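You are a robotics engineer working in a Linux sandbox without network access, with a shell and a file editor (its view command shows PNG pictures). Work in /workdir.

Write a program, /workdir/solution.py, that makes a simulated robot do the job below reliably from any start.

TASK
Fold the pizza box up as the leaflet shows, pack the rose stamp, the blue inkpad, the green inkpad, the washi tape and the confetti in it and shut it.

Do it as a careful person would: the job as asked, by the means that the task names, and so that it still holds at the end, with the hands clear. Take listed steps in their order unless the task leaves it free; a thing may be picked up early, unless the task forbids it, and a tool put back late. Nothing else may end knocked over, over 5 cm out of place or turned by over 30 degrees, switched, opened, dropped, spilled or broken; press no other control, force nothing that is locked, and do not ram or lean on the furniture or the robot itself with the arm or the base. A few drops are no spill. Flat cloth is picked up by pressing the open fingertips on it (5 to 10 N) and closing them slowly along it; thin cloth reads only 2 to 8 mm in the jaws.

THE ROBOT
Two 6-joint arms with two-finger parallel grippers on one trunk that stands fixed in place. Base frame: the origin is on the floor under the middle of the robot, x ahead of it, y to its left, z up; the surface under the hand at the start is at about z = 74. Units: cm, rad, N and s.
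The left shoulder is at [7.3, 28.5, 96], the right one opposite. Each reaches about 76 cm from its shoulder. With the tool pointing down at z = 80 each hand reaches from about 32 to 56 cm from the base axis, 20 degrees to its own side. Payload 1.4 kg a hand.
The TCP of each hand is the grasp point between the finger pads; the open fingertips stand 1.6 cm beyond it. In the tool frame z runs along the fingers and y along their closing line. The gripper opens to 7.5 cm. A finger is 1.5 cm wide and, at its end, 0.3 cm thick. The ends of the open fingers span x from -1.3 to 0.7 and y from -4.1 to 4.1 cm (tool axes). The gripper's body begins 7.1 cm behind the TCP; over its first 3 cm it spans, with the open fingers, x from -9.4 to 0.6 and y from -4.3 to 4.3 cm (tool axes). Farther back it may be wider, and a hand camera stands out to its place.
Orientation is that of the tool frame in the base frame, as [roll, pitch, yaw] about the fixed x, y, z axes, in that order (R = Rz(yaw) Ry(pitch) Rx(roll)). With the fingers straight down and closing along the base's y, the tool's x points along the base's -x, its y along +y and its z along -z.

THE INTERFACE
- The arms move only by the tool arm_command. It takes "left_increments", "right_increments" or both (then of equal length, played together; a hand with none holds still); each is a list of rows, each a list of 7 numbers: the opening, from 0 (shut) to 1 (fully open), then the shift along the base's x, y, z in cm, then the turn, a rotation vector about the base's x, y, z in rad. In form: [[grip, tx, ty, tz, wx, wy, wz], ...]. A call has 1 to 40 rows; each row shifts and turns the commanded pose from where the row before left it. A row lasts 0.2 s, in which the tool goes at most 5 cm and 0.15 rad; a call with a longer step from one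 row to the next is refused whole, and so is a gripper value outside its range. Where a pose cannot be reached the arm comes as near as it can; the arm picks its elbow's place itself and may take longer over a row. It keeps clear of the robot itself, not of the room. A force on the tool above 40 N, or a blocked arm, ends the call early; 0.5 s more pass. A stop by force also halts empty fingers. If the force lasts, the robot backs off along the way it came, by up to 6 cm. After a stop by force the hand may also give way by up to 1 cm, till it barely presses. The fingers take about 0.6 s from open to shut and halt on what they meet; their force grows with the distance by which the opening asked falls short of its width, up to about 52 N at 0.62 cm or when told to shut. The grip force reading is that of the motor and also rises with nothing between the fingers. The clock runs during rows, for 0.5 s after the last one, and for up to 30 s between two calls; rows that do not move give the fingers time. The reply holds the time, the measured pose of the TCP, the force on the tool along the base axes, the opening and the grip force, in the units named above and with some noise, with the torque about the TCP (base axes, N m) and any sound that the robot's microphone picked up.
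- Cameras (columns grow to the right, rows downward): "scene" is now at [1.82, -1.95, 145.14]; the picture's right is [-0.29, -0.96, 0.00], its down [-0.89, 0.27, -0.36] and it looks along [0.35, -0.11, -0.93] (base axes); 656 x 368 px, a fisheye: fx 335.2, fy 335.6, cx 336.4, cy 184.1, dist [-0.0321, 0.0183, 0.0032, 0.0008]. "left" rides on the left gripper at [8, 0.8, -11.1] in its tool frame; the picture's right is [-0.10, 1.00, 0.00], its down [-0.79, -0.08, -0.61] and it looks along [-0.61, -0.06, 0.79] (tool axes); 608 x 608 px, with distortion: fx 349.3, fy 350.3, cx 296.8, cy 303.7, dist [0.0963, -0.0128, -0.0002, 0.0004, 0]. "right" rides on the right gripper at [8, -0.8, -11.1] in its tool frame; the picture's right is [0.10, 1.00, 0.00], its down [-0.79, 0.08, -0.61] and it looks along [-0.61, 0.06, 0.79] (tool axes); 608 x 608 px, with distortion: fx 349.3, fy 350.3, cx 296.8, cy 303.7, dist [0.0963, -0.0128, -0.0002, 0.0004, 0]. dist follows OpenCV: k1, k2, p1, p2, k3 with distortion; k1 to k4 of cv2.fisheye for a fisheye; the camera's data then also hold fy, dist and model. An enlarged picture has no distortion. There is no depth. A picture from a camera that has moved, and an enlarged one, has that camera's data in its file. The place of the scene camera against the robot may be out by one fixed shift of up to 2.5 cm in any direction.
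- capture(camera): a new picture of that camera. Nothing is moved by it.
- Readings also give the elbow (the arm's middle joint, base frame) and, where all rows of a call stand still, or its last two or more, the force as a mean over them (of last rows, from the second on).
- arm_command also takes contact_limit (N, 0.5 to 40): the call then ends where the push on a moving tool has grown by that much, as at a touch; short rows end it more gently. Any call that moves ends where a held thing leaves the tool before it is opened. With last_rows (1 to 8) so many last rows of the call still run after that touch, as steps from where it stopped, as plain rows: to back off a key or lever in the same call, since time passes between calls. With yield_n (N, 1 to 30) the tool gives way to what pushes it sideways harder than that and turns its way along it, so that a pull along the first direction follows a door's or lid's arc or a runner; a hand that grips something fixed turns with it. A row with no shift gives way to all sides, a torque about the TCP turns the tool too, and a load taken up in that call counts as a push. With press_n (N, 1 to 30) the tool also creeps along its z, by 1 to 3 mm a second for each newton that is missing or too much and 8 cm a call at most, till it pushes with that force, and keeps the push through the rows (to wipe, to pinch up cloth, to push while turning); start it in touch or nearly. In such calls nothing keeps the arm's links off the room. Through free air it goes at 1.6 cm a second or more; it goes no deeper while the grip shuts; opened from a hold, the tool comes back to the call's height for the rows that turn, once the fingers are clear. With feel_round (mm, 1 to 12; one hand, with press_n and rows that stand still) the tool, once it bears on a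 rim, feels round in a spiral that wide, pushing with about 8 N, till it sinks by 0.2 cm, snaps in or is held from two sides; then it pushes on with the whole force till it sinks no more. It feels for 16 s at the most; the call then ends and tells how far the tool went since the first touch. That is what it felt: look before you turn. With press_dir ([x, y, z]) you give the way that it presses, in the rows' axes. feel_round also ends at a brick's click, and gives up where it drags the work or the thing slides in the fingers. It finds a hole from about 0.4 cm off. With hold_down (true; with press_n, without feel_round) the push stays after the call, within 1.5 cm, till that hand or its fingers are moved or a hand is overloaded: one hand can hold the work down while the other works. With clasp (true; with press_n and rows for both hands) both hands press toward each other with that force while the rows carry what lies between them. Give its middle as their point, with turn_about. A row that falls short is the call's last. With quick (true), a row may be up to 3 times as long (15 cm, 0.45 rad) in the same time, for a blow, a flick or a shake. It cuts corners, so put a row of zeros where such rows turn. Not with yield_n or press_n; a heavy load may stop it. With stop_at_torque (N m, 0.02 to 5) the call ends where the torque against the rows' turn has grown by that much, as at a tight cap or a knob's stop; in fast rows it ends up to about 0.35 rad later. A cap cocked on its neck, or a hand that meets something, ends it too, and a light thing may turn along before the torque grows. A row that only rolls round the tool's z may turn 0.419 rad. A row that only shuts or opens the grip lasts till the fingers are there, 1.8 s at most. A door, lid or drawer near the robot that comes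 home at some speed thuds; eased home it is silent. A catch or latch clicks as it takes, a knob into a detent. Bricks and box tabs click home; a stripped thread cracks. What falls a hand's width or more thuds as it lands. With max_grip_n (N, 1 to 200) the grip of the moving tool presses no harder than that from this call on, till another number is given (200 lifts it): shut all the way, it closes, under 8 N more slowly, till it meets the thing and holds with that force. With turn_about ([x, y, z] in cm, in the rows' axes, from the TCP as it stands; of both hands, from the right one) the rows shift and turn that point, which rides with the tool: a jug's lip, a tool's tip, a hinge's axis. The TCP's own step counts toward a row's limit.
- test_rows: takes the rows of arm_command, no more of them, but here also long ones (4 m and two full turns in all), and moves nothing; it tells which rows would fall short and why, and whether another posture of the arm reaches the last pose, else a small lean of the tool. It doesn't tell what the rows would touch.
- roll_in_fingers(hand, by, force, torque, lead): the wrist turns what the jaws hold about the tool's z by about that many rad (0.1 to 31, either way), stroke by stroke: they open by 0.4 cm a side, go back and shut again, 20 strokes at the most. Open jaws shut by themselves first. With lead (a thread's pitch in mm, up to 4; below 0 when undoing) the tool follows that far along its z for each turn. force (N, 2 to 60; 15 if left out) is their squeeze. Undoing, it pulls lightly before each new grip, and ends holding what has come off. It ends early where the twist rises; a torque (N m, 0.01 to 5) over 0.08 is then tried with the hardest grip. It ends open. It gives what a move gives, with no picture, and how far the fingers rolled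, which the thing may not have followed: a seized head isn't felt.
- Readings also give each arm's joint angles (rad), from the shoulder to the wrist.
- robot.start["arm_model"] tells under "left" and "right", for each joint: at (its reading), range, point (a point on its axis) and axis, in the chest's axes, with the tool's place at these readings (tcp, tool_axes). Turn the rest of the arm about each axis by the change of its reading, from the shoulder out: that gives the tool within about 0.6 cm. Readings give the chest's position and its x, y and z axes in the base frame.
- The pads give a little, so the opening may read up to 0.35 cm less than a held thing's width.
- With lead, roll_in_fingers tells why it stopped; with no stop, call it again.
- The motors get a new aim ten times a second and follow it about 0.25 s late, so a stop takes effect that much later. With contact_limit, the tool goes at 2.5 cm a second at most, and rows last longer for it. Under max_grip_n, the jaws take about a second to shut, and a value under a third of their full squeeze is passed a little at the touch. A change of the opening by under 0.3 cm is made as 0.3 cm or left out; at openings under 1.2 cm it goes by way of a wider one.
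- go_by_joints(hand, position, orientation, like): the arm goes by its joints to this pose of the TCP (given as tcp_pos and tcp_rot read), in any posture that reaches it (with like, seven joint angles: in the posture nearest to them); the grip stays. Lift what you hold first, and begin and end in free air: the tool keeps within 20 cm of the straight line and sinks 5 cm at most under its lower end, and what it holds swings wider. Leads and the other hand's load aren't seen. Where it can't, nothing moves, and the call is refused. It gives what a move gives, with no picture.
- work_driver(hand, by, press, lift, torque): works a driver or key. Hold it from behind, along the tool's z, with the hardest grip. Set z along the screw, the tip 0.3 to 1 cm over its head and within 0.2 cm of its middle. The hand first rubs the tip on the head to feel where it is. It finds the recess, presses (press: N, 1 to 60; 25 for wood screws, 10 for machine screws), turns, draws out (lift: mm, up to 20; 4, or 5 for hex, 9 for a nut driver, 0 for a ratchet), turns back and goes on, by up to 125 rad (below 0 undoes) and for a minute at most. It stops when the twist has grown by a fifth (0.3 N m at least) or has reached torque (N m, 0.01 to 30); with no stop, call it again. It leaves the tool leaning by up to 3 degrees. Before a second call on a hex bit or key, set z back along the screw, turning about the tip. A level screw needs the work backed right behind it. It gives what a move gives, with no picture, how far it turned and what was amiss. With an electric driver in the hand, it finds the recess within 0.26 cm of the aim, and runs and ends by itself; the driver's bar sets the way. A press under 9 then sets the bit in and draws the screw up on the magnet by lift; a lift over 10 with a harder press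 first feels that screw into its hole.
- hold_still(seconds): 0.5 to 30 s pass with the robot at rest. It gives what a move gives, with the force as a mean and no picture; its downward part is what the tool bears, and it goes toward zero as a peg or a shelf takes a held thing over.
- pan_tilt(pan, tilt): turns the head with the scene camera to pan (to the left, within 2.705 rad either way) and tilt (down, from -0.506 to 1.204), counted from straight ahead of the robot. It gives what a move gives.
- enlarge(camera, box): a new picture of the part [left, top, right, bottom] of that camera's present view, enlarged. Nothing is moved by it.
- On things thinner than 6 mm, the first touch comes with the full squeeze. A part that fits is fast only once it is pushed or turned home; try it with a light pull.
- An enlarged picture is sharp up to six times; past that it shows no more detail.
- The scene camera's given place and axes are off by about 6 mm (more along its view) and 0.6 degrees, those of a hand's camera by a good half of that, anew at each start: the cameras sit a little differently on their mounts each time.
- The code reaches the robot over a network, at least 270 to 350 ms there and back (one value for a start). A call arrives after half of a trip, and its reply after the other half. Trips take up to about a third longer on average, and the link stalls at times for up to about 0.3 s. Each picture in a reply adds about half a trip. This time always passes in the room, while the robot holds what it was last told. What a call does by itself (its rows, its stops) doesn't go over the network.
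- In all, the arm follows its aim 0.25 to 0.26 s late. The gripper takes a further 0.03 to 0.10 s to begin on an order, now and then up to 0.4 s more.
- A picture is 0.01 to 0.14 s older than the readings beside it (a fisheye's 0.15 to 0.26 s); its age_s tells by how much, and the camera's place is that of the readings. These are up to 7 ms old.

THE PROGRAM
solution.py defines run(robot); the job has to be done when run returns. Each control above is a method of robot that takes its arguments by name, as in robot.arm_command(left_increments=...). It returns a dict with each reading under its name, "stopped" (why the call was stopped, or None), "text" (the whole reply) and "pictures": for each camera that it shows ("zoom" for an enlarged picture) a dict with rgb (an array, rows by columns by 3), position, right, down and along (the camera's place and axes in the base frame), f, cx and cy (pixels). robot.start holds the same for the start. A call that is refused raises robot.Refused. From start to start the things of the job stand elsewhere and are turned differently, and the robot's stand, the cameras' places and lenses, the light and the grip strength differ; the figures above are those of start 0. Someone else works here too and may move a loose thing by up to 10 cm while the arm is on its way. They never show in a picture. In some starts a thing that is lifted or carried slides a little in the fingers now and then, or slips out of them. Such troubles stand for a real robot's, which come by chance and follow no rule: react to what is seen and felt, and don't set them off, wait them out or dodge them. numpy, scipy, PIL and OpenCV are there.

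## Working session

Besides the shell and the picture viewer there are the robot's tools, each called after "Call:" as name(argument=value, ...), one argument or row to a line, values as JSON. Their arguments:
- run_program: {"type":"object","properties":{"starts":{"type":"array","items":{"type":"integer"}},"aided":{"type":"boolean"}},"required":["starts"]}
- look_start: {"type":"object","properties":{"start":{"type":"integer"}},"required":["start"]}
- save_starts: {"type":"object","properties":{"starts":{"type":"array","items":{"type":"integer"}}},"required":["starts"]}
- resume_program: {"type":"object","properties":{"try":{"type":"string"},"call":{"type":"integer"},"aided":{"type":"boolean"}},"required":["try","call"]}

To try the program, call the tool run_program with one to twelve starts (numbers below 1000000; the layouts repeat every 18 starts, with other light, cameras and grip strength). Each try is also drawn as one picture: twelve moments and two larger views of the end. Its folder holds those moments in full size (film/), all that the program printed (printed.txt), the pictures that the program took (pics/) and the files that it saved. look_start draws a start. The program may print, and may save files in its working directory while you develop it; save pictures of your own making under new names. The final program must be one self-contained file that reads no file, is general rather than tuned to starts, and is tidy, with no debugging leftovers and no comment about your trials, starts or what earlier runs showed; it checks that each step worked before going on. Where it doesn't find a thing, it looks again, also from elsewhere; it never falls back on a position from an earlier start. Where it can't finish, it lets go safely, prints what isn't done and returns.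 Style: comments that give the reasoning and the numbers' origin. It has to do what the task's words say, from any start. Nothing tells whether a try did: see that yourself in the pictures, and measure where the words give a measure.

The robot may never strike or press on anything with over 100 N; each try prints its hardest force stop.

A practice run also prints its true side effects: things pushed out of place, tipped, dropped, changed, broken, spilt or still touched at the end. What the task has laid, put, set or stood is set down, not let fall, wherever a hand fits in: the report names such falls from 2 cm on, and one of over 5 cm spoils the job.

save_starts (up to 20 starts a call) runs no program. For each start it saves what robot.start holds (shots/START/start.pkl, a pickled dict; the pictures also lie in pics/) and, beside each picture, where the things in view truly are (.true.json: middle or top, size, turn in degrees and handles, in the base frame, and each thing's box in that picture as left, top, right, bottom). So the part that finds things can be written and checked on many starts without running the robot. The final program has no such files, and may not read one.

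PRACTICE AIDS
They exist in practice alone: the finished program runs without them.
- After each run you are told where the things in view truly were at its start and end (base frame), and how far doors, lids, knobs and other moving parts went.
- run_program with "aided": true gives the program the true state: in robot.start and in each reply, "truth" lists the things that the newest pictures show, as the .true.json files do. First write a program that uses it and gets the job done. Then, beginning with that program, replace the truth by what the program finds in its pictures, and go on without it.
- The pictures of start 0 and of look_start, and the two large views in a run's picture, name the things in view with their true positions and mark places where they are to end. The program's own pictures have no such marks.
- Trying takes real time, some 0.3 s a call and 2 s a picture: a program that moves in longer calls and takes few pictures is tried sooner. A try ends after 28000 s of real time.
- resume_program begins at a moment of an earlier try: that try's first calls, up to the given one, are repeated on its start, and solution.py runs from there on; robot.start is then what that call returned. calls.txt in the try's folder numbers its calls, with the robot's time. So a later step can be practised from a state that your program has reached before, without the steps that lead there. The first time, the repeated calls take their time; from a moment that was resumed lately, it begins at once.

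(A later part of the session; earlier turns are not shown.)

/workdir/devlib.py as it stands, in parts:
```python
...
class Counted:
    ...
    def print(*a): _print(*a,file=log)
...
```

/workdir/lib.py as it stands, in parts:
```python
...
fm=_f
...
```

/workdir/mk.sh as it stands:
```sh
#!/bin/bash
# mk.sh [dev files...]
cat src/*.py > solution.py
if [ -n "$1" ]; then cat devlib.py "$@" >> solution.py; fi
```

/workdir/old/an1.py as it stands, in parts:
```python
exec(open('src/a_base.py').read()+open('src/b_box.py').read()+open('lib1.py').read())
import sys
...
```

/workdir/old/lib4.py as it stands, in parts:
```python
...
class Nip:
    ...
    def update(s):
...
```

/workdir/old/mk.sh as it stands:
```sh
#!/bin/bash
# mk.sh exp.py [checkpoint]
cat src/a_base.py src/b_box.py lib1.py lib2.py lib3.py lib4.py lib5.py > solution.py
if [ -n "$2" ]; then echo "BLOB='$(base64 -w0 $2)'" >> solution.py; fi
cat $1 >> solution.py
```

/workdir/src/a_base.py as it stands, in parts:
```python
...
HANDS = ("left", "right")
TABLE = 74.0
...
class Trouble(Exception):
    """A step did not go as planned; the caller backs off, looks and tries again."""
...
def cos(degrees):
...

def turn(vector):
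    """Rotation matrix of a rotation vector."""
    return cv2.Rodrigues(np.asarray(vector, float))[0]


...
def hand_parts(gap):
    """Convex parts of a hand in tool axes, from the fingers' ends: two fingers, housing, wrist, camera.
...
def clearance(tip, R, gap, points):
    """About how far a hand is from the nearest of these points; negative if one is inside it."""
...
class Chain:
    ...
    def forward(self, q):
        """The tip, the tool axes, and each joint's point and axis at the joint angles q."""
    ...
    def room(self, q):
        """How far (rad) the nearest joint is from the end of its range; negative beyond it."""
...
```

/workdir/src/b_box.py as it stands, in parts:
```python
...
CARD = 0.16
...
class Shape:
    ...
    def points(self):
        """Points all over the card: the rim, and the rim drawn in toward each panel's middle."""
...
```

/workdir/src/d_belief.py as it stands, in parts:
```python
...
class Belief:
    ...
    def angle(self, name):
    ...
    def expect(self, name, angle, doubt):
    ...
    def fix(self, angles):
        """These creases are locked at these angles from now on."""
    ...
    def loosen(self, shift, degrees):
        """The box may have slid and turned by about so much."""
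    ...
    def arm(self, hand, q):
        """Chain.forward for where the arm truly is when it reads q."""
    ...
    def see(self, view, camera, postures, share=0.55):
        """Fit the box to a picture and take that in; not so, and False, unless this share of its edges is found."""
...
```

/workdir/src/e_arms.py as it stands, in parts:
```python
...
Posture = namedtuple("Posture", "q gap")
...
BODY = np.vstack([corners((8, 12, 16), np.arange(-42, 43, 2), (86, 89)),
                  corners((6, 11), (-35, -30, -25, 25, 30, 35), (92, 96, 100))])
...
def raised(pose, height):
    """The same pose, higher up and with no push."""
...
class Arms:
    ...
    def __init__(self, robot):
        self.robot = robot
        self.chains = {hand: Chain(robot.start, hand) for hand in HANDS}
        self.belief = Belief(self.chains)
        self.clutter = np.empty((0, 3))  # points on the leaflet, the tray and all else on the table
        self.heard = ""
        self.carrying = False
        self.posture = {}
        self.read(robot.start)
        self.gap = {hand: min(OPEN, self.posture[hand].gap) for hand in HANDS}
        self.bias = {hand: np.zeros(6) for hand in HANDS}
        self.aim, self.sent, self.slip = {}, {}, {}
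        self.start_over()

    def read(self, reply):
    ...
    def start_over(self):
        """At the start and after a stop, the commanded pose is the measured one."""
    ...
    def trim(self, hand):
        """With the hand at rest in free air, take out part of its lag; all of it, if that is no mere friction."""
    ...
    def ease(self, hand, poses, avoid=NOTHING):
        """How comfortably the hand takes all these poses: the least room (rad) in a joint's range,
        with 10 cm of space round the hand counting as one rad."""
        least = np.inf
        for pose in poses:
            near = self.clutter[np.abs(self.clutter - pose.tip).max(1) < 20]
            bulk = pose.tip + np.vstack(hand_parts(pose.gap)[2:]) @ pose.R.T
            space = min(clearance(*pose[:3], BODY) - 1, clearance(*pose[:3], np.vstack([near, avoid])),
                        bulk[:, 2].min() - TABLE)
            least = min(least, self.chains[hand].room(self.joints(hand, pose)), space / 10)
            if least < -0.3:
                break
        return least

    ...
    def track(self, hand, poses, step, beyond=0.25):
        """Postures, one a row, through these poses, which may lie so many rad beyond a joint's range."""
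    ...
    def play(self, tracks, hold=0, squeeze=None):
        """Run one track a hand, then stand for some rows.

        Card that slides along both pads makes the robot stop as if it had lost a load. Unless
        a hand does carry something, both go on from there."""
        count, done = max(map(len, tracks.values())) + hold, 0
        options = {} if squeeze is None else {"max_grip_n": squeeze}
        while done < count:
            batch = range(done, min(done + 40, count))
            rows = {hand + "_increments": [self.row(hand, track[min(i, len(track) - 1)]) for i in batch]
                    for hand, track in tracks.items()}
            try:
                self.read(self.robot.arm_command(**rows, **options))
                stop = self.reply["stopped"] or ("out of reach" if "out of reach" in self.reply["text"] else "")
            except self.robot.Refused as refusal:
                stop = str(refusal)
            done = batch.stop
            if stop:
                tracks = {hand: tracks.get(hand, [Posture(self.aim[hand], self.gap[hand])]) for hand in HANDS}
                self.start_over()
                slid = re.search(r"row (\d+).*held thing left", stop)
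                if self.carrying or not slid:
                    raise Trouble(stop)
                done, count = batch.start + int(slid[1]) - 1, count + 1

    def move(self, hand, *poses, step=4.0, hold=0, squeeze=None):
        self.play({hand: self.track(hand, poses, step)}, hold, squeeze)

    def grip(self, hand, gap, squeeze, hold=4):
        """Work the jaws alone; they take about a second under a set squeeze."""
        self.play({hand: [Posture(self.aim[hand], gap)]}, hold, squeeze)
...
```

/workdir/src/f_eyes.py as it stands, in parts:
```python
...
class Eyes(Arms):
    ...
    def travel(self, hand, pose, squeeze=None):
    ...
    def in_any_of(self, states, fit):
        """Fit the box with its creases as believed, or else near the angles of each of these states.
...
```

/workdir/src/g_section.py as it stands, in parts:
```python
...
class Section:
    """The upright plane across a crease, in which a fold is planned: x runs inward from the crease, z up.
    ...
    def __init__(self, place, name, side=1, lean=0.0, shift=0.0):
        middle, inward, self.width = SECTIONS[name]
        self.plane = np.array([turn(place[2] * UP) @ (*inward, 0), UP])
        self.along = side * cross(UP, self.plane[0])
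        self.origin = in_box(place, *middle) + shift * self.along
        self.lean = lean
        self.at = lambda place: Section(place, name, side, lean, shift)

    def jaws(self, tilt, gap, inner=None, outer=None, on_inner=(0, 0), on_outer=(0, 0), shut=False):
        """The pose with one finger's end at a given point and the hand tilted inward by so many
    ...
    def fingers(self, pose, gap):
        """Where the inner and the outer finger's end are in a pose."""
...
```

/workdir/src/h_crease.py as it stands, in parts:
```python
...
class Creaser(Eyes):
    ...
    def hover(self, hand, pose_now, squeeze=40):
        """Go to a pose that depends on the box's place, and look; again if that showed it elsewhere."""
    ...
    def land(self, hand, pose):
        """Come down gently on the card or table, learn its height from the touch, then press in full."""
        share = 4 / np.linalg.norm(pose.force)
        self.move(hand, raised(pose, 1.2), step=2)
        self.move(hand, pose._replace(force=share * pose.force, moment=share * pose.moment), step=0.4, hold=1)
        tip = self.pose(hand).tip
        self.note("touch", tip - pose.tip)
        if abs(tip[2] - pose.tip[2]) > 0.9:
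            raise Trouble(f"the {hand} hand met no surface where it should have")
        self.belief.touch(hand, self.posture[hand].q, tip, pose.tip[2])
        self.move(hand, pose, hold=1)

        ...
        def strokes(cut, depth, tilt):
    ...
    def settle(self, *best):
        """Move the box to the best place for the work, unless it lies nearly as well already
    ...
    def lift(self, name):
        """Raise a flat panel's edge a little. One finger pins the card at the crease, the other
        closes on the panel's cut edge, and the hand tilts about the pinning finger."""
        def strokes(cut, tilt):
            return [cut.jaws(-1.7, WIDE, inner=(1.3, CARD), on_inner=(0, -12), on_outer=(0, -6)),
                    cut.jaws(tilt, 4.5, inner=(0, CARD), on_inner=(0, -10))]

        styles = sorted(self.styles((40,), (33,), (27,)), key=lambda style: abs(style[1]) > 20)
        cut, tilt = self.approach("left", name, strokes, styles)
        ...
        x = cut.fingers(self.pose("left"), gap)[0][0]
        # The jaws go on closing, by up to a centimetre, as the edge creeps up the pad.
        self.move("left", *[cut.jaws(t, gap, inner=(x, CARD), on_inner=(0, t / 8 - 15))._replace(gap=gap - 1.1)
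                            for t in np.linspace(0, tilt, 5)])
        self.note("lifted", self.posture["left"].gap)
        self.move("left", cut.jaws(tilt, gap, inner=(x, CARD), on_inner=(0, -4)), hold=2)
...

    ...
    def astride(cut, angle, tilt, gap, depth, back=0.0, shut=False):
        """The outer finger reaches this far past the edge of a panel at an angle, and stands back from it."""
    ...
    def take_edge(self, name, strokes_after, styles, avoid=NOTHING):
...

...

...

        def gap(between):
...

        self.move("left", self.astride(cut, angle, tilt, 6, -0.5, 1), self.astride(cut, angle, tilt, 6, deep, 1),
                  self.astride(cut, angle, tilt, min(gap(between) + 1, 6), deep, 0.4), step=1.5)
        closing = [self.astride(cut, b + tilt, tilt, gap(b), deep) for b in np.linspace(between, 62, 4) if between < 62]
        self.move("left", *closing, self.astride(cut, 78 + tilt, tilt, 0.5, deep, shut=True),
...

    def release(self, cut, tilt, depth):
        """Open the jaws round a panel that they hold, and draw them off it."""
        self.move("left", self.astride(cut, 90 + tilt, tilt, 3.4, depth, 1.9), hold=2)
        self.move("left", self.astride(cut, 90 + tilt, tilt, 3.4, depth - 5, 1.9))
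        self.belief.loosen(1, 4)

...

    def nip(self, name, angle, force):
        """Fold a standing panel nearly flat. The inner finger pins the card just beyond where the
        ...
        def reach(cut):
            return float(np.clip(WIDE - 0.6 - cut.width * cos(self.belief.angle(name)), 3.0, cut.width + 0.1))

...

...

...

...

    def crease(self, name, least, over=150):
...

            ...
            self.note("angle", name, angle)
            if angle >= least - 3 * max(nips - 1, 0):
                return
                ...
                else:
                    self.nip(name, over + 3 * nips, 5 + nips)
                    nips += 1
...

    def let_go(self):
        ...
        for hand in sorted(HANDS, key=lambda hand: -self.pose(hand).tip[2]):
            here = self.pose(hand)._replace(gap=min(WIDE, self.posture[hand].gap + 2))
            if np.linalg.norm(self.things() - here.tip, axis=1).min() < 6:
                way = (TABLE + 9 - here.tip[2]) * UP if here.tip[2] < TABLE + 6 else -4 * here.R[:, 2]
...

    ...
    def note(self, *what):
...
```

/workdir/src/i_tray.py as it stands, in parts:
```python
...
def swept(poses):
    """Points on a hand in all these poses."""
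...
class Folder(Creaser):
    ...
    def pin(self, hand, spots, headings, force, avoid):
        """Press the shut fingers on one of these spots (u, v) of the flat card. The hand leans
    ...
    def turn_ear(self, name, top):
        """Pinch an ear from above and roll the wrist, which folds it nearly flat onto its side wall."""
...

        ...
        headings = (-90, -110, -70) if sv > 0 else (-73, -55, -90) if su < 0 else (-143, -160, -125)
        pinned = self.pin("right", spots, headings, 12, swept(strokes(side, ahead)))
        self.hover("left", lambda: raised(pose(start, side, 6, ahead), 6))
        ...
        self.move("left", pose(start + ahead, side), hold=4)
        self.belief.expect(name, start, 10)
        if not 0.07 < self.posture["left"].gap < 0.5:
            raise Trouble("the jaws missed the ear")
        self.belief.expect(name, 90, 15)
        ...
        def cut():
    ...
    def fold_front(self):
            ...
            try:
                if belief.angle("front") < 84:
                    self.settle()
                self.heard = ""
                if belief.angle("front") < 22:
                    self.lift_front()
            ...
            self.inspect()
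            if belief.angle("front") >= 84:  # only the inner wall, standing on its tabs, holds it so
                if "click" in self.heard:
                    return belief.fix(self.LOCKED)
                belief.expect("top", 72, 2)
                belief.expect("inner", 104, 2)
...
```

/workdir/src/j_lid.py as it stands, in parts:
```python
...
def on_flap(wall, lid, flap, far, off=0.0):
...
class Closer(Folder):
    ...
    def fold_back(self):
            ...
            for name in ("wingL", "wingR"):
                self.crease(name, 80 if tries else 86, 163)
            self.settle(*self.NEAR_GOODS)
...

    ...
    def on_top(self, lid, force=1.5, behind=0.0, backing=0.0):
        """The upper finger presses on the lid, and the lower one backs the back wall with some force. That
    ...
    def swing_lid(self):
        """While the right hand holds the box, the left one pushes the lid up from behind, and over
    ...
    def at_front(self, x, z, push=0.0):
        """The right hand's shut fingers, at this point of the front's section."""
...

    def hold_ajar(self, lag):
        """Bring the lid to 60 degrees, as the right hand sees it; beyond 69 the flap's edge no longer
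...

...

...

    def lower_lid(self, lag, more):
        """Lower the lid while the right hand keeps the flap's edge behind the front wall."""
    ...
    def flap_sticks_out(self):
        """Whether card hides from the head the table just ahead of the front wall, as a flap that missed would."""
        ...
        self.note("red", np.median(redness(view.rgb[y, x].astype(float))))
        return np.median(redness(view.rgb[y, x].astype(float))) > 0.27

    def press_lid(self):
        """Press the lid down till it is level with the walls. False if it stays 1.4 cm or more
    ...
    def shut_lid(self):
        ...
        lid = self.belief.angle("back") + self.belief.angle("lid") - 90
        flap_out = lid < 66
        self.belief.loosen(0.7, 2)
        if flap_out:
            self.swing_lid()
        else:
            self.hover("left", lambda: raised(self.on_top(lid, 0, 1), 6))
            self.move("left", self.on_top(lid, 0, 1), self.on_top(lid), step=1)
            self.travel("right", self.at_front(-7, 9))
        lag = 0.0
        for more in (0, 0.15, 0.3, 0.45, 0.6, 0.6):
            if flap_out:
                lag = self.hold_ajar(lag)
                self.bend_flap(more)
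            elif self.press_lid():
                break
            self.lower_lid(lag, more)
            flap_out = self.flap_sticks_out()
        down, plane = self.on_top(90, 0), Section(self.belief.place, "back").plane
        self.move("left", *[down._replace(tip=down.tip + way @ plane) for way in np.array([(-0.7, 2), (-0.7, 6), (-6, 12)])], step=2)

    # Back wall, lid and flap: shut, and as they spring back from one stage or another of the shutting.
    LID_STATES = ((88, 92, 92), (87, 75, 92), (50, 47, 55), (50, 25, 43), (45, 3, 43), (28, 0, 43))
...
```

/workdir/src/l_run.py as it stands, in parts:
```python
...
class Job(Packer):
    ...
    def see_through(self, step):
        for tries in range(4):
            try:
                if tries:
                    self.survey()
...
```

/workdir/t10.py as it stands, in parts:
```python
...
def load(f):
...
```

```bash
cd /workdir; cp -r src w/src_088; python - <<'E'
import re
def sub(f,a,b,n=1):
    s=open('src/'+f).read(); assert s.count(a)==n,(f,a,s.count(a)); open('src/'+f,'w').write(s.replace(a,b))
# ---- arms
sub('a_base.py','''def turn(vector):''','''def distance(a, b):
    """The least distance between two sets of points."""
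    return np.linalg.norm(np.atleast_2d(a)[:, None] - b, axis=2).min()


def turn(vector):''')
sub('e_arms.py','''        self.carrying = False
        self.posture = {}''','''        self.carrying = False
        self.astray = set()  # hands whose move the robot has cut short
        self.shy = 0.0  # cm more to keep from the robot itself, once it has done that
        self.posture = {}''')
sub('e_arms.py','''        least = np.inf
        for pose in poses:
            near = self.clutter[np.abs(self.clutter - pose.tip).max(1) < 20]
            bulk = pose.tip + np.vstack(hand_parts(pose.gap)[2:]) @ pose.R.T
            space = min(clearance(*pose[:3], BODY) - 1, clearance(*pose[:3], np.vstack([near, avoid])),
                        bulk[:, 2].min() - TABLE)
            least = min(least, self.chains[hand].room(self.joints(hand, pose)), space / 10)
''','''        chain, least = self.chains[hand], np.inf
        for pose in poses:
            # The robot keeps the pose that is aimed at clear of itself, and takes the camera and
            # the forearm for about 6 cm in radius.
            q = self.joints(hand, pose)
            tip, R, joints, _ = chain.forward(q)
            own = min(clearance(tip, R, pose.gap, BODY) - 1, distance(tip + R @ (9, 0, -13.5), BODY) - 6,
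                      distance(np.linspace(joints[2], joints[3], 8), avoid) - 6)
            near = self.clutter[np.abs(self.clutter - pose.tip).max(1) < 20]
            bulk = pose.tip + np.vstack(hand_parts(pose.gap)[2:]) @ pose.R.T
            space = min(own - self.shy, clearance(*pose[:3], np.vstack([near, avoid])), bulk[:, 2].min() - TABLE)
            least = min(least, chain.room(q), space / 10)
''')
sub('e_arms.py','''                stop = self.reply["stopped"] or ("out of reach" if "out of reach" in self.reply["text"] else "")
            except self.robot.Refused as refusal:
                stop = str(refusal)
            done = batch.stop
            if stop:
                tracks = {hand: tracks.get(hand, [Posture(self.aim[hand], self.gap[hand])]) for hand in HANDS}
                self.start_over()
                slid = re.search(r"row (\\d+).*held thing left", stop)
                if self.carrying or not slid:
                    raise Trouble(stop)
                done, count = batch.start + int(slid[1]) - 1, count + 1
''','''            except self.robot.Refused as refusal:
                self.astray.update(tracks)
                raise Trouble(str(refusal))
            done, stop = batch.stop, self.reply["stopped"]
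            if stop:
                tracks = {hand: tracks.get(hand, [Posture(self.aim[hand], self.gap[hand])]) for hand in HANDS}
                self.start_over()
                slid = re.search(r"row (\\d+).*held thing left", stop)
                if self.carrying or not slid:
                    raise Trouble(stop)
                done, count = batch.start + int(slid[1]) - 1, count + 1
            elif "out of reach" in self.reply["text"]:
                self.astray.update(tracks)
                self.shy = min(self.shy + 1, 3)
                raise Trouble("a pose is out of reach")
''')
sub('e_arms.py','''        here = self.pose(hand)
        partner''','''        if hand in self.astray:  # in free air it lies only its usual lag from the pose that is commanded
            self.astray.remove(hand)
            self.aim[hand], self.sent[hand] = self.posture[hand].q, self.posture[hand].q + self.bias[hand]
        here = self.pose(hand)
        partner''')
sub('l_run.py','''        for tries in range(4):
            try:
                if tries:''','''        self.shy = 0.0
        for tries in range(4):
            try:
                if tries:''')
# ---- creases
sub('g_section.py','''        self.lean = lean
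''','''        self.name, self.lean = name, lean
''')
sub('h_crease.py','''        self.move(hand, raised(pose, 1.2), step=2)
        self.move(hand, pose._replace(force=share * pose.force, moment=share * pose.moment), step=0.4, hold=1)
''','''        self.move(hand, raised(pose, 1.2), step=2)
        # In free air, a push that is asked for would take the hand aside as well as down.
        self.move(hand, raised(pose, 0.1), pose._replace(force=share * pose.force, moment=share * pose.moment), step=0.45, hold=1)
''')
sub('h_crease.py','''inner=(1.3, CARD), on_inner=(0, -12)''','''inner=(1.0, CARD), on_inner=(0, -12)''')
sub('h_crease.py','''        # The jaws go on closing, by up to a centimetre, as the edge creeps up the pad.
        self.move("left", *[cut.jaws(t, gap, inner=(x, CARD), on_inner=(0, t / 8 - 15))._replace(gap=gap - 1.1)
                            for t in np.linspace(0, tilt, 5)])
''','''        # The jaws go on closing as the pinning finger slips to the crease and the edge creeps up the pad.
        stages = np.linspace((0, gap, x), (tilt, min(gap, cut.width), x / 2), 5)
        self.move("left", *[cut.jaws(t, g, inner=(x, CARD), on_inner=(0, t / 8 - 15))._replace(gap=min(gap, cut.width) - 0.9)
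                            for t, g, x in stages])
''')
sub('h_crease.py','''        self.move("left", self.astride(cut, angle, tilt, 6, -0.5, 1), self.astride(cut, angle, tilt, 6, deep, 1),
                  self.astride(cut, angle, tilt, min(gap(between) + 1, 6), deep, 0.4), step=1.5)
''','''        sinking = [self.astride(cut, angle, tilt, 6, d, 1) for d in (-0.5, *(deep - np.linspace(1.2, 0, 4)))]
        self.move("left", *sinking, self.astride(cut, angle, tilt, min(gap(between) + 1, 6), deep, 0.4), step=1.5)
''')
sub('h_crease.py','''        """Open the jaws round a panel that they hold, and draw them off it."""
        self.move("left", self.astride(cut, 90 + tilt, tilt, 3.4, depth, 1.9), hold=2)
        self.move("left", self.astride(cut, 90 + tilt, tilt, 3.4, depth - 5, 1.9))
''','''        """Open the jaws round a panel that they hold, and draw them off it. The outer finger gives
        it room to spring back, or it would shove the box away."""
        spring = max(cut.width * (cos(self.belief.angle(cut.name)) - cos(90 + tilt)), 0)
        for reach, hold in ((depth, 2), (depth - 5, 0)):
            pose = self.astride(cut, 90 + tilt, tilt, 3.4 + spring, reach, 1.9)
            self.move("left", pose._replace(tip=pose.tip - spring * cut.plane[0]), hold=hold)
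''')
sub('h_crease.py','''    def nip(self, name, angle, force):''','''    def nip(self, name, angle, force, spare):''')
sub('h_crease.py','''3.0, cut.width + 0.1))''','''3.0, cut.width + spare))''')
sub('h_crease.py','''self.nip(name, over + 3 * nips, 5 + nips)''','''self.nip(name, over + 3 * min(nips, 3), 5 + min(nips, 4), 0.1 + 0.15 * min(nips, 3))''')
sub('h_crease.py','''if angle >= least - 3 * max(nips - 1, 0):''','''if angle >= least - 0.8 * nips:''')
sub('j_lid.py','''80 if tries else 86, 163''','''83 if tries else 87, 163''')
# ---- tray
sub('i_tray.py','''        pinned = self.pin("right", spots, headings, 12, swept(strokes(side, ahead)))''','''        way = strokes(side, ahead)
        pinned = self.pin("right", spots, headings, 12, swept(way + [raised(way[0], 6), raised(pose(90, side, 3.5), 7)]))''')
sub('i_tray.py','''                if belief.angle("front") < 84:
                    self.settle()
                self.heard = ""
''','''                if belief.angle("front") < 72:
                    self.heard = ""
                    self.settle()
''')
sub('i_tray.py','''            if belief.angle("front") >= 84:  # only the inner wall, standing on its tabs, holds it so
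                if "click" in self.heard:
                    return belief.fix(self.LOCKED)
''','''            if belief.angle("front") >= 72 and "click" in self.heard:  # unlocked, it springs back to under 60
                return belief.fix(self.LOCKED)
            if belief.angle("front") >= 84:  # the inner wall stands on its tabs, short of the slots
''')
# ---- lid
s=open('src/j_lid.py').read()
a=s.index('    def hold_ajar'); b=s.index('    def lower_lid')
s=s[:a]+'''    AJAR, TUCKED = {"lid": 60, "flap": 48}, {"lid": 85, "flap": 92}

    def hold_ajar(self, lag, *states):
        """Bring the lid to 60 degrees, as the right hand sees it; beyond 69 the flap's edge no longer
        passes over the front wall. Gives the degrees by which the lid trails the soft left arm.

        The lower finger is brought up against the wall, lest the box slide once it has been seen."""
        belief = self.belief
        for _ in range(4):
            self.play({"left": self.track("left", [self.on_top(60 + lag, backing=2)], 1),
                       "right": self.track("right", [self.at_front(-5.5, 13.5)], 3)}, hold=2)
            self.trim("right")
            belief.expect("back", 89, 2)
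            belief.loosen(0.3, 1)
            if not self.in_any_of(states, lambda: self.see("right", 0.38)):  # the edges inside lie in the dark
                raise Trouble("the right hand doesn't see the lid")
            short = 60 - belief.angle("lid")
            self.note("watch", lag, [self.belief.angle(n) for n in ("back", "lid", "flap")], self.belief.place, Section(belief.place, "back").fingers(self.pose("left"), self.gap["left"]))
            if short < -15:  # it stays down by itself, so the flap is in
                break
            lag = np.clip(lag + short, -8, 25)
            if abs(short) < 3:
                break
        return lag

    def bend_flap(self, lag, more):
        """Bend the flap in with the right hand while the left one backs the box. To clear the front
        wall takes 95 degrees; it is bent only some 10 farther, or it would lose its spring."""
        wall, lid, flap = (self.belief.angle(name) for name in ("back", "lid", "flap"))

        def guide(lid, flap, push, stand_off=0.35):
            x, z = on_flap(wall, lid, flap, 3.2, -stand_off)
            return self.at_front(14.12 - x, z, push)

        self.move("right", guide(lid, flap - 8, 0, 3), guide(lid, flap, 0, 1.2), guide(lid, 62, 0.4), step=1.5)
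        self.play({"left": self.track("left", [self.on_top(59 + lag, backing=2.2)], 0.3),
                   "right": self.track("right", [guide(lid + 2, 85, 1.4), guide(64, 103, 2, 0.35 - more)], 0.7)}, hold=1)
        self.note("guide", Section(self.belief.place, "front").fingers(self.pose("right"), 0)[0])

'''+s[b:]
a=s.index('        flap_out = lid < 66'); b=s.index('        down, plane =')
s=s[:a]+'''        self.belief.loosen(0.7, 2)
        if lid < 66:
            self.swing_lid()
            states = [self.AJAR]
        else:
            self.hover("left", lambda: raised(self.on_top(lid, 0, 1), 6))
            self.move("left", self.on_top(lid, 0, 1), self.on_top(lid), step=1)
            self.travel("right", self.at_front(-7, 9))
            states = [self.AJAR, self.TUCKED]
        lag = 0.0
        for more in (0.1, 0.35, 0.6, 0.6):  # cm by which the finger pushes the flap farther each time
            lag, states = self.hold_ajar(lag, *states), [self.AJAR, self.TUCKED]
            if self.belief.angle("lid") < 75:
                self.bend_flap(lag, more)
                self.lower_lid(lag, more)
                if self.flap_sticks_out():
                    continue
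            if self.press_lid():
                break
'''+s[b:]
s=s.replace('astype(float))) > 0.27','astype(float))) > 0.3')
open('src/j_lid.py','w').write(s)
E
sed -n '/def play/,/def move/p' src/e_arms.py; cat src/d_belief.py
```

```text
    def play(self, tracks, hold=0, squeeze=None):
        """Run one track a hand, then stand for some rows.

        Card that slides along both pads makes the robot stop as if it had lost a load. Unless
        a hand does carry something, both go on from there."""
        count, done = max(map(len, tracks.values())) + hold, 0
        options = {} if squeeze is None else {"max_grip_n": squeeze}
        while done < count:
            batch = range(done, min(done + 40, count))
            rows = {hand + "_increments": [self.row(hand, track[min(i, len(track) - 1)]) for i in batch]
                    for hand, track in tracks.items()}
            try:
                self.read(self.robot.arm_command(**rows, **options))
            except self.robot.Refused as refusal:
                self.astray.update(tracks)
                raise Trouble(str(refusal))
            done, stop = batch.stop, self.reply["stopped"]
            if stop:
                tracks = {hand: tracks.get(hand, [Posture(self.aim[hand], self.gap[hand])]) for hand in HANDS}
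                self.start_over()
                slid = re.search(r"row (\d+).*held thing left", stop)
                if self.carrying or not slid:
                    raise Trouble(stop)
                done, count = batch.start + int(slid[1]) - 1, count + 1
            elif "out of reach" in self.reply["text"]:
                self.astray.update(tracks)
                self.shy = min(self.shy + 1, 3)
                raise Trouble("a pose is out of reach")

    def move(self, hand, *poses, step=4.0, hold=0, squeeze=None):
# ---------------------------------------------------------------- what is where

class Belief:
    """The box's place and angles, and the errors of the arms and cameras, as one Kalman filter.

    The readings are degrees off, and differently so in each posture. But a picture of the box
    tells where the hand is against the box, which is what a fold needs. So each joint gets an
    error of five terms (constant, linear, square, sag, and one that holds only near the posture
    of the last picture), and each picture corrects these along with the box."""

    MIDDLE = np.array([0.0, 0.8, 1.3, 0.8, 1.57, 0.0])  # a usual working posture
    SAG = np.radians([0.03, 0.03, 0.03, 0.6, 0.6, 0.6])  # rad a N m
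    LOCAL = np.radians([0.25, 0.2, 0.3, 0.4, 0.4, 0.4])
    PLACE, SCENE = np.arange(3), np.arange(3, 9)
    JOINTS = {"left": np.arange(9, 39).reshape(6, 5), "right": np.arange(45, 75).reshape(6, 5)}
    MOUNT = {"left": np.arange(39, 45), "right": np.arange(75, 81)}

    def __init__(self, chains):
        self.chains = chains
        self.x = np.zeros(81)
        spread = np.zeros(81)
        spread[self.SCENE] = [1.5] * 3 + [0.012] * 3  # the stated errors of the cameras
        for hand in HANDS:
            spread[self.JOINTS[hand]] = np.c_[np.full(6, 0.04), np.full(6, 0.02), np.full(6, 0.005), self.SAG, self.LOCAL]
            spread[self.MOUNT[hand]] = [0.3] * 3 + [0.007] * 3
            self.x[self.JOINTS[hand][:, 3]] = self.SAG
        self.P = np.diag(spread**2)
        self.put_box((40, 15, 0))  # a mere seed; the box is searched for all over the table
        self.last_posture = {hand: self.MIDDLE for hand in HANDS}
        self.angles, self.doubt = np.zeros(len(NAMES)), np.full(len(NAMES), 0.3)
        self.fixed = np.zeros(len(NAMES), bool)
        self.score = 0.0  # of the last fit to a picture

    @property
    def place(self):
        return self.x[self.PLACE]

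    def shape(self):
        return Shape(self.place, self.angles)

    def memory(self):
        return [part.copy() for part in (self.x, self.P, self.angles, self.doubt)]

    def recall(self, memory):
        self.x, self.P, self.angles, self.doubt = (part.copy() for part in memory)

    def angle(self, name):
        return self.angles[INDEX[name]]

    def expect(self, name, angle, doubt):
        self.angles[INDEX[name]], self.doubt[INDEX[name]] = angle, doubt

    def fix(self, angles):
        """These creases are locked at these angles from now on."""
        for name, angle in angles.items():
            self.expect(name, angle, 0.3)
            self.fixed[INDEX[name]] = True

    def relax(self, doubt, folded=3):
        """No loose crease that has been folded so far is known to better than this; they creep."""
        self.doubt = np.where((self.angles > folded) & ~self.fixed, np.maximum(self.doubt, doubt), self.doubt)

    def loosen(self, shift, degrees):
        """The box may have slid and turned by about so much."""
        self.P[self.PLACE, self.PLACE] += np.array([shift, shift, math.radians(degrees)]) ** 2

    def terms(self, hand, q):
        off = q - self.MIDDLE
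        near = math.exp(-np.sum((q - self.last_posture[hand]) ** 2 * (4, 4, 2, 0.5, 0.5, 0.1)))
        return np.c_[np.ones(6), off, off**2, self.chains[hand].weight(q), np.full(6, near)]

    def joint_error(self, hand, q):
        return dots(self.terms(hand, q), self.x[self.JOINTS[hand]])

    def arm(self, hand, q):
        """Chain.forward for where the arm truly is when it reads q."""
        return self.chains[hand].forward(q + self.joint_error(hand, q))

    def put_box(self, place):
        """Forget where the box was; it is now about here."""
        self.x[self.PLACE] = place
        self.P[self.PLACE] = self.P[:, self.PLACE] = 0
        self.loosen(1.5, 4)

    def take_in(self, H, surprise, noise):
        """The Kalman step for a measurement that depends on the state by H."""
        gain = self.P @ H.T @ np.linalg.inv(H @ self.P @ H.T + noise**2 * np.eye(len(H)))
        self.x += gain @ surprise
        self.P -= gain @ H @ self.P

    def arrive(self, hand, q):
        """The arm is in a new posture, so the local part of its error has partly faded."""
        near, local = self.terms(hand, q)[0, 4], self.JOINTS[hand][:, 4]
        self.x[local] *= near
        self.P[local] *= near
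        self.P[:, local] *= near
        self.P[local, local] += (1.05 - near**2) * self.LOCAL**2
        self.last_posture[hand] = q

    def touch(self, hand, q, point, height):
        """This point of a hand is known to lie at this height."""
        _, _, points, dirs = self.arm(hand, q)
        self.arrive(hand, q)
        H = np.zeros((1, len(self.x)))
        H[0, self.JOINTS[hand]] = np.cross(dirs, point - points)[:, 2:] * self.terms(hand, q)
        self.take_in(H, [height - point[2]], 0.08)

    def see_fingers(self, view, hand, posture):
        """Find how a hand's camera truly sits from where the open fingers' ends show. False if they don't."""
        tip, R, _, _ = self.chains[hand].forward(posture.q)
        ends = tip + corners((0.5,), (-posture.gap / 2 - 0.22, posture.gap / 2 + 0.22), (0,)) @ R.T
        mount = self.MOUNT[hand]

        def pixels(error):
            return view.project(view.p + (ends - view.p - R @ error[:3]) @ turn(R @ error[3:]))

        guess = pixels(self.x[mount])
        found = [finger_end(view, pixel) for pixel in guess]
        if any(pixel is None for pixel in found) or np.abs(found - guess).max() > 25:
            return False
        H = np.zeros((4, len(self.x)))
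        H[:, mount] = np.column_stack([(pixels(self.x[mount] + 1e-3 * e) - guess).ravel() * 1e3 for e in np.eye(6)])
        self.take_in(H, (found - guess).ravel(), 1.0)
        return True

    def camera(self, view, camera, postures):
        """Put a view's camera where it is believed to be and mark what the robot hides in it.

        Returns a function that places the camera for any state, and the matrix by which errors
        of the state show as a shift and turn of the box in this picture."""
        middle = np.array([*self.place[:2], TABLE])
        H = np.zeros((6, len(self.x)))
        H[[0, 1, 5], self.PLACE] = 1
        if camera == "scene":
            mount, p0, R0, frame = self.SCENE, view.p, view.R, np.eye(3)

            def put(x):
                view.p, view.R = p0 + x[mount[:3]], turn(x[mount[3:]]) @ R0
        else:
            q, chain, joints, mount = postures[camera].q, self.chains[camera], self.JOINTS[camera], self.MOUNT[camera]
            self.arrive(camera, q)
            terms = self.terms(camera, q)
            tip, frame, points, dirs = chain.forward(q)
            p0, R0 = frame.T @ (view.p - tip), frame.T @ view.R
            H[:, joints] = -np.vstack([np.cross(dirs, middle - points).T, dirs.T])[:, :, None] * terms

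            def put(x):
                tip, R, _, _ = chain.forward(q + dots(terms, x[joints]))
                view.p, view.R = tip + R @ (p0 + x[mount[:3]]), R @ turn(x[mount[3:]]) @ R0
        put(self.x)
        H[:3, mount[:3]] = -frame
        H[:, mount[3:]] = -np.vstack([np.cross(frame.T, middle - view.p).T, frame])

        for hand, posture in postures.items():
            tip, R, points, _ = self.arm(hand, posture.q)
            parts = hand_parts(posture.gap)
            for part in parts[:3] if hand == camera else parts:
                view.hide(tip + part @ R.T, 8)
            if hand != camera:
                ball = corners(*[(-3.2, 3.2)] * 3)
                for a, b in zip(points[1:5], points[2:]):
                    view.hide(np.vstack([a + ball, b + ball]), 4)
        return put, H

    def see(self, view, camera, postures, share=0.55):
        """Fit the box to a picture and take that in; not so, and False, unless this share of its edges is found."""
        put, H = self.camera(view, camera, postures)
        edges = Edges(view)
        S = H @ self.P @ H.T
        spread = self.P @ H.T @ np.linalg.inv(S)  # the likeliest change of state for a shift and turn
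        prior = np.diag(np.r_[np.zeros(6), self.doubt**-2])
        prior[:6, :6] = np.linalg.inv(S)

        def overlay(z):
            x = self.x + spread @ z[:6]
            put(x)
            return match_shape(Shape(x[self.PLACE], self.angles + z[6:]), view, edges)

        def settle(z, reaches):
            """Gauss-Newton steps in which edges farther off than the reach (cm) count less and less."""
            for reach in reaches:
                m = overlay(z)
                # Neighbouring points share their errors, so each counts as if good to 2 mm only.
                w = m.weight / (1 + (m.offset**2 + m.unlike**2) / reach**2) ** 2 / max(0.2, reach) ** 2
                told = m.slopes.T @ (w[:, None] * m.slopes)
                z = z + np.linalg.solve(told + prior, m.slopes.T @ (w * m.offset) - prior @ z)
            m = overlay(z)
            weight, found = shared_weights(m), np.exp(-(m.offset**2 + m.unlike**2) / 0.17**2)
            return weight @ (found - 0.35) - z @ prior @ z / 2, z, told, weight @ found, weight.sum()

        def best_of(fits):
            return max(fits, key=lambda fit: fit[0])

        coarse, fine = (1.5, 1.0, 0.7, 0.5, 0.35), (0.3, 0.2, 0.15, 0.12)
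        zero = np.zeros(len(prior))
        best = best_of([settle(zero, coarse + fine), settle(zero, (0.5,) + fine)])
        for k in np.argsort(-self.doubt)[:np.sum(self.doubt > 4.5)]:
            # A crease that may be far from its expected angle is tried at many, 8 degrees apart.
            count = int(2.5 * self.doubt[k] / 8)
            starts = np.tile(best[1], (2 * count + 1, 1))
            starts[:, 6 + k] = 8 * np.arange(-count, count + 1)
            other = best_of([settle(z, (0.5, 0.3)) for z in starts if -6 < self.angles[k] + z[6 + k] < 185])
            best = best_of([best, settle(other[1], fine)])
        self.score, z, told, found, expected = best
        self.fit = found, expected
        if found < 15 or found < share * expected:
            put(self.x)
            return False
        after = np.linalg.inv(told + prior)
        self.x += spread @ z[:6]
        self.P -= spread @ (S - after[:6, :6]) @ spread.T
        self.angles = self.angles + z[6:]
        self.doubt = np.sqrt(np.diag(after)[6:])
        put(self.x)
        return True
```

```bash
cd /workdir; cat > t19.py <<'E'
from lib import *
class R:
    def __init__(s,st): s.start=st
class Stop(Exception): pass
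class T(Job):
    def hover(s,*a,**k): raise Stop
    def note(s,*w):
        if w[0] in('pin','style','front'): s.out.append(fm(w[1:]))
for run in ('runs/088_start12','runs/088_start15'):
  st=pickle.load(open(run+'/start.pkl','rb')); j=T(R(st))
  for place in ((38.2,15.6,4),(40,15,-2),(41.5,12,-5),(38.5,11,-6),(39,19,0),(42,18,4)):
    j.belief.x[:3]=np.array(place)*[1,1,1/57.3]
    j.belief.angles[:]=0
    for n in('sideL','sideR'): j.belief.expect(n,80,1)
    j.out=[]; t=time.time()
    for ear in ("earBL", "earBR", "earFL", "earFR"):
        try: j.turn_ear(ear,168)
        except Stop: pass
        j.belief.expect(ear,88,1)
    print(place,*j.out,round(time.time()-t,1))
E
python t19.py
```

```text
(38.2, 15.6, 4) [[[0 -15] -90 25 -90] 0.5] [[[0 -15] -90 25 -90] 0.47] [[[6 -16.5] -73 41 -90] 0.25] [[[-6 -16.5] -125 41 45] 0.13] 0.8
(40, 15, -2) [[[0 -15] -90 25 -90] 0.5] [[[0 -15] -90 25 -90] 0.47] [[[6 -16.5] -73 41 -90] 0.25] [[[-6 -16.5] -143 25 90] 0.1] 0.8
(41.5, 12, -5) [[[0 -15] -90 25 -90] 0.5] [[[0 -15] -90 25 -90] 0.47] [[[6 -16.5] -73 41 -90] 0.25] [[[-6 -16.5] -125 41 45] 0.14] 0.8
(38.5, 11, -6) [[[0 -15] -90 25 -90] 0.42] [[[0 -15] -90 25 -90] 0.42] [[[6 -16.5] -73 41 -90] 0.25] [[[-6 -16.5] -125 33 45] 0.07] 0.8
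(39, 19, 0) [[[0 -15] -90 25 -90] 0.5] [[[0 -15] -90 25 -90] 0.47] [[[6 -16.5] -73 41 -90] 0.25] [[[-6 -16.5] -125 33 45] 0.07] 0.8
(42, 18, 4) [[[0 -15] -90 25 -90] 0.5] [[[0 -15] -90 25 -90] 0.47] [[[6 -16.5] -90 41 -45] 0.21] [[[-6 -16.5] -143 33 -90] 0.2] 0.9
(38.2, 15.6, 4) [[[0 -15] -90 25 -90] 0.5] [[[0 -15] -90 25 -90] 0.47] [[[6 -16.5] -73 41 -90] 0.25] [[[-6 -16.5] -125 41 45] 0.13] 0.8
(40, 15, -2) [[[0 -15] -90 25 -90] 0.5] [[[0 -15] -90 25 -90] 0.47] [[[6 -16.5] -73 41 -90] 0.25] [[[-6 -16.5] -143 25 90] 0.1] 0.8
(41.5, 12, -5) [[[0 -15] -90 25 -90] 0.5] [[[0 -15] -90 25 -90] 0.47] [[[6 -16.5] -73 41 -90] 0.25] [[[-6 -16.5] -125 41 45] 0.14] 0.8
(38.5, 11, -6) [[[0 -15] -90 25 -90] 0.42] [[[0 -15] -90 25 -90] 0.42] [[[6 -16.5] -73 41 -90] 0.25] [[[-6 -16.5] -125 33 45] 0.07] 0.7
(39, 19, 0) [[[0 -15] -90 25 -90] 0.5] [[[0 -15] -90 25 -90] 0.47] [[[6 -16.5] -73 41 -90] 0.25] [[[-6 -16.5] -125 33 45] 0.07] 0.8
(42, 18, 4) [[[0 -15] -90 25 -90] 0.5] [[[0 -15] -90 25 -90] 0.47] [[[6 -16.5] -90 41 -45] 0.21] [[[-6 -16.5] -143 33 -90] 0.2] 0.9
```

```bash
cd /workdir; for k in 4 5 6 7 11 13 2 3 9; do echo "## $k"; sed -n '/===== fold_ears/,/===== fold_front/p' runs/088_start$k/log.txt | grep -A12 "ear earFR" | grep -v "touch" | sed 's/earB.=[0-9]* //g' | cut -c1-140 | head -9; done
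```

```text
## 4
635/272 ear earFR 1 0 0.1 | earFL=88 earFR=-0 [38.8 21 3] z74.1
635/272 pin [[-6 -16.5] -125 33 90] 0.17 | earFL=88 earFR=-0 [38.8 21 3] z74.1
666/282 rolled | earFL=88 earFR=161 [40 20.8 0] z74.3
685/289 ===== fold_front | front=-4 top=1 inner=2 [39.5 21.1 2] z74.2
## 5
515/225 ear earFR 1 0 0.13 | earFL=167 earFR=0 [41 17.6 -2] z74.2
515/225 pin [[-6 -16.5] -125 41 45] 0.19 | earFL=167 earFR=0 [41 17.6 -2] z74.2
545/235 rolled | earFL=88 earFR=165 [42 17.7 -4] z74.5
563/242 ===== fold_front | front=-1 top=0 inner=0 [41.8 17.8 -3] z74.2
## 6
571/243 ear earFR 1 12 0.22 | earFL=167 earFR=0 [38.7 15.6 1] z74.1
571/243 pin [[-6 -16.5] -143 33 -90] 0.15 | earFL=167 earFR=0 [38.7 15.6 1] z74.1
trying again: the jaws missed the ear
607/260 ear earFR 1 12 0.25 | earFL=88 earFR=0 [38.9 15.8 1] z74.1
607/260 pin [[-6 -16.5] -143 33 -90] 0.16 | earFL=88 earFR=0 [38.9 15.8 1] z74.1
635/270 rolled | earFL=88 earFR=166 [39.7 15.9 0] z74.2
652/277 ===== fold_front | inner=1 top=0 front=-1 [39.7 16 0] z74.2
## 7
558/237 ear earFR 1 12 0.23 | earFL=168 earFR=-0 [39.8 16.1 -2] z74.1
558/237 pin [[-6 -16.5] -125 41 45] 0.2 | earFL=168 earFR=-0 [39.8 16.1 -2] z74.1
586/247 rolled | earFL=89 earFR=164 [40.8 16.1 -4] z74.4
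604/254 ===== fold_front | inner=1 top=1 front=-2 [40.6 16.3 -4] z74.2
## 11
594/247 ear earFR 1 12 0.22 | earFL=166 earFR=0 [39.5 16.1 3] z74.2
594/247 pin [[-6 -16.5] -143 33 -90] 0.2 | earFL=166 earFR=0 [39.5 16.1 3] z74.2
trying again: the jaws missed the ear
632/264 ear earFR 1 12 0.24 | earFL=88 earFR=0 [39.7 16.6 4] z74.1
632/264 pin [[-6 -16.5] -143 33 -90] 0.2 | earFL=88 earFR=0 [39.7 16.6 4] z74.1
661/274 rolled | earFL=88 earFR=165 [40.4 16.4 2] z74.3
678/281 ===== fold_front | front=-5 top=1 inner=2 [40.4 16.5 2] z74.2
## 13
503/223 ear earFR 1 12 0.29 | earFL=88 earFR=0 [39.2 19.2 -1] z74.2
503/223 pin [[-6 -16.5] -125 41 45] 0.19 | earFL=88 earFR=0 [39.2 19.2 -1] z74.2
trying again: the jaws missed the ear
542/240 ear earFR 1 0 0.1 | earFL=88 earFR=0 [39.4 19.6 -1] z74.1
542/240 pin [[-6 -16.5] -125 41 45] 0.19 | earFL=88 earFR=0 [39.4 19.6 -1] z74.1
572/250 rolled | earFL=88 earFR=167 [40.2 19.6 -3] z74.2
590/257 ===== fold_front | front=-0 top=0 inner=0 [40.2 19.7 -3] z74.2
## 2
533/224 ear earFR 1 12 0.26 | earFL=168 earFR=0 [39.5 16 -2] z74.1
533/224 pin [[-6 -16.5] -125 41 45] 0.2 | earFL=168 earFR=0 [39.5 16 -2] z74.1
562/234 rolled | earFL=88 earFR=166 [40.2 16.2 -3] z74.2
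581/241 ===== fold_front | inner=0 top=-0 front=0 [40.1 16.3 -3] z74.2
## 3
605/265 ear earFR 1 12 0.23 | earFL=167 earFR=-0 [38.7 15.2 -2] z74.2
605/265 pin [[-6 -16.5] -125 41 45] 0.2 | earFL=167 earFR=-0 [38.7 15.2 -2] z74.2
trying again: the jaws missed the ear
645/282 ear earFR 1 12 0.26 | earFL=88 earFR=-0 [38.9 15.5 -2] z74.1
645/282 pin [[-6 -16.5] -125 41 45] 0.2 | earFL=88 earFR=-0 [38.9 15.5 -2] z74.1
674/292 rolled | earFL=88 earFR=164 [40 15.3 -5] z74.3
692/299 ===== fold_front | front=-4 top=1 inner=1 [39.7 15.6 -4] z74.2
## 9
```

```bash
cd /workdir; python - <<'E'
s=open('src/i_tray.py').read()
s=s.replace('''        self.belief.expect(name, start, 10)
''','''        self.belief.expect(name, start, 10)
        self.note("pinch ear", self.posture["left"].gap, self.pose("left").tip - pose(start + ahead, side).tip)
''')
open('src/i_tray.py','w').write(s)
E
./mk.sh x5.py; python -c "import ast;ast.parse(open('solution.py').read())"; python -m pyflakes solution.py 2>/dev/null | head
```

```text
(no output)
```

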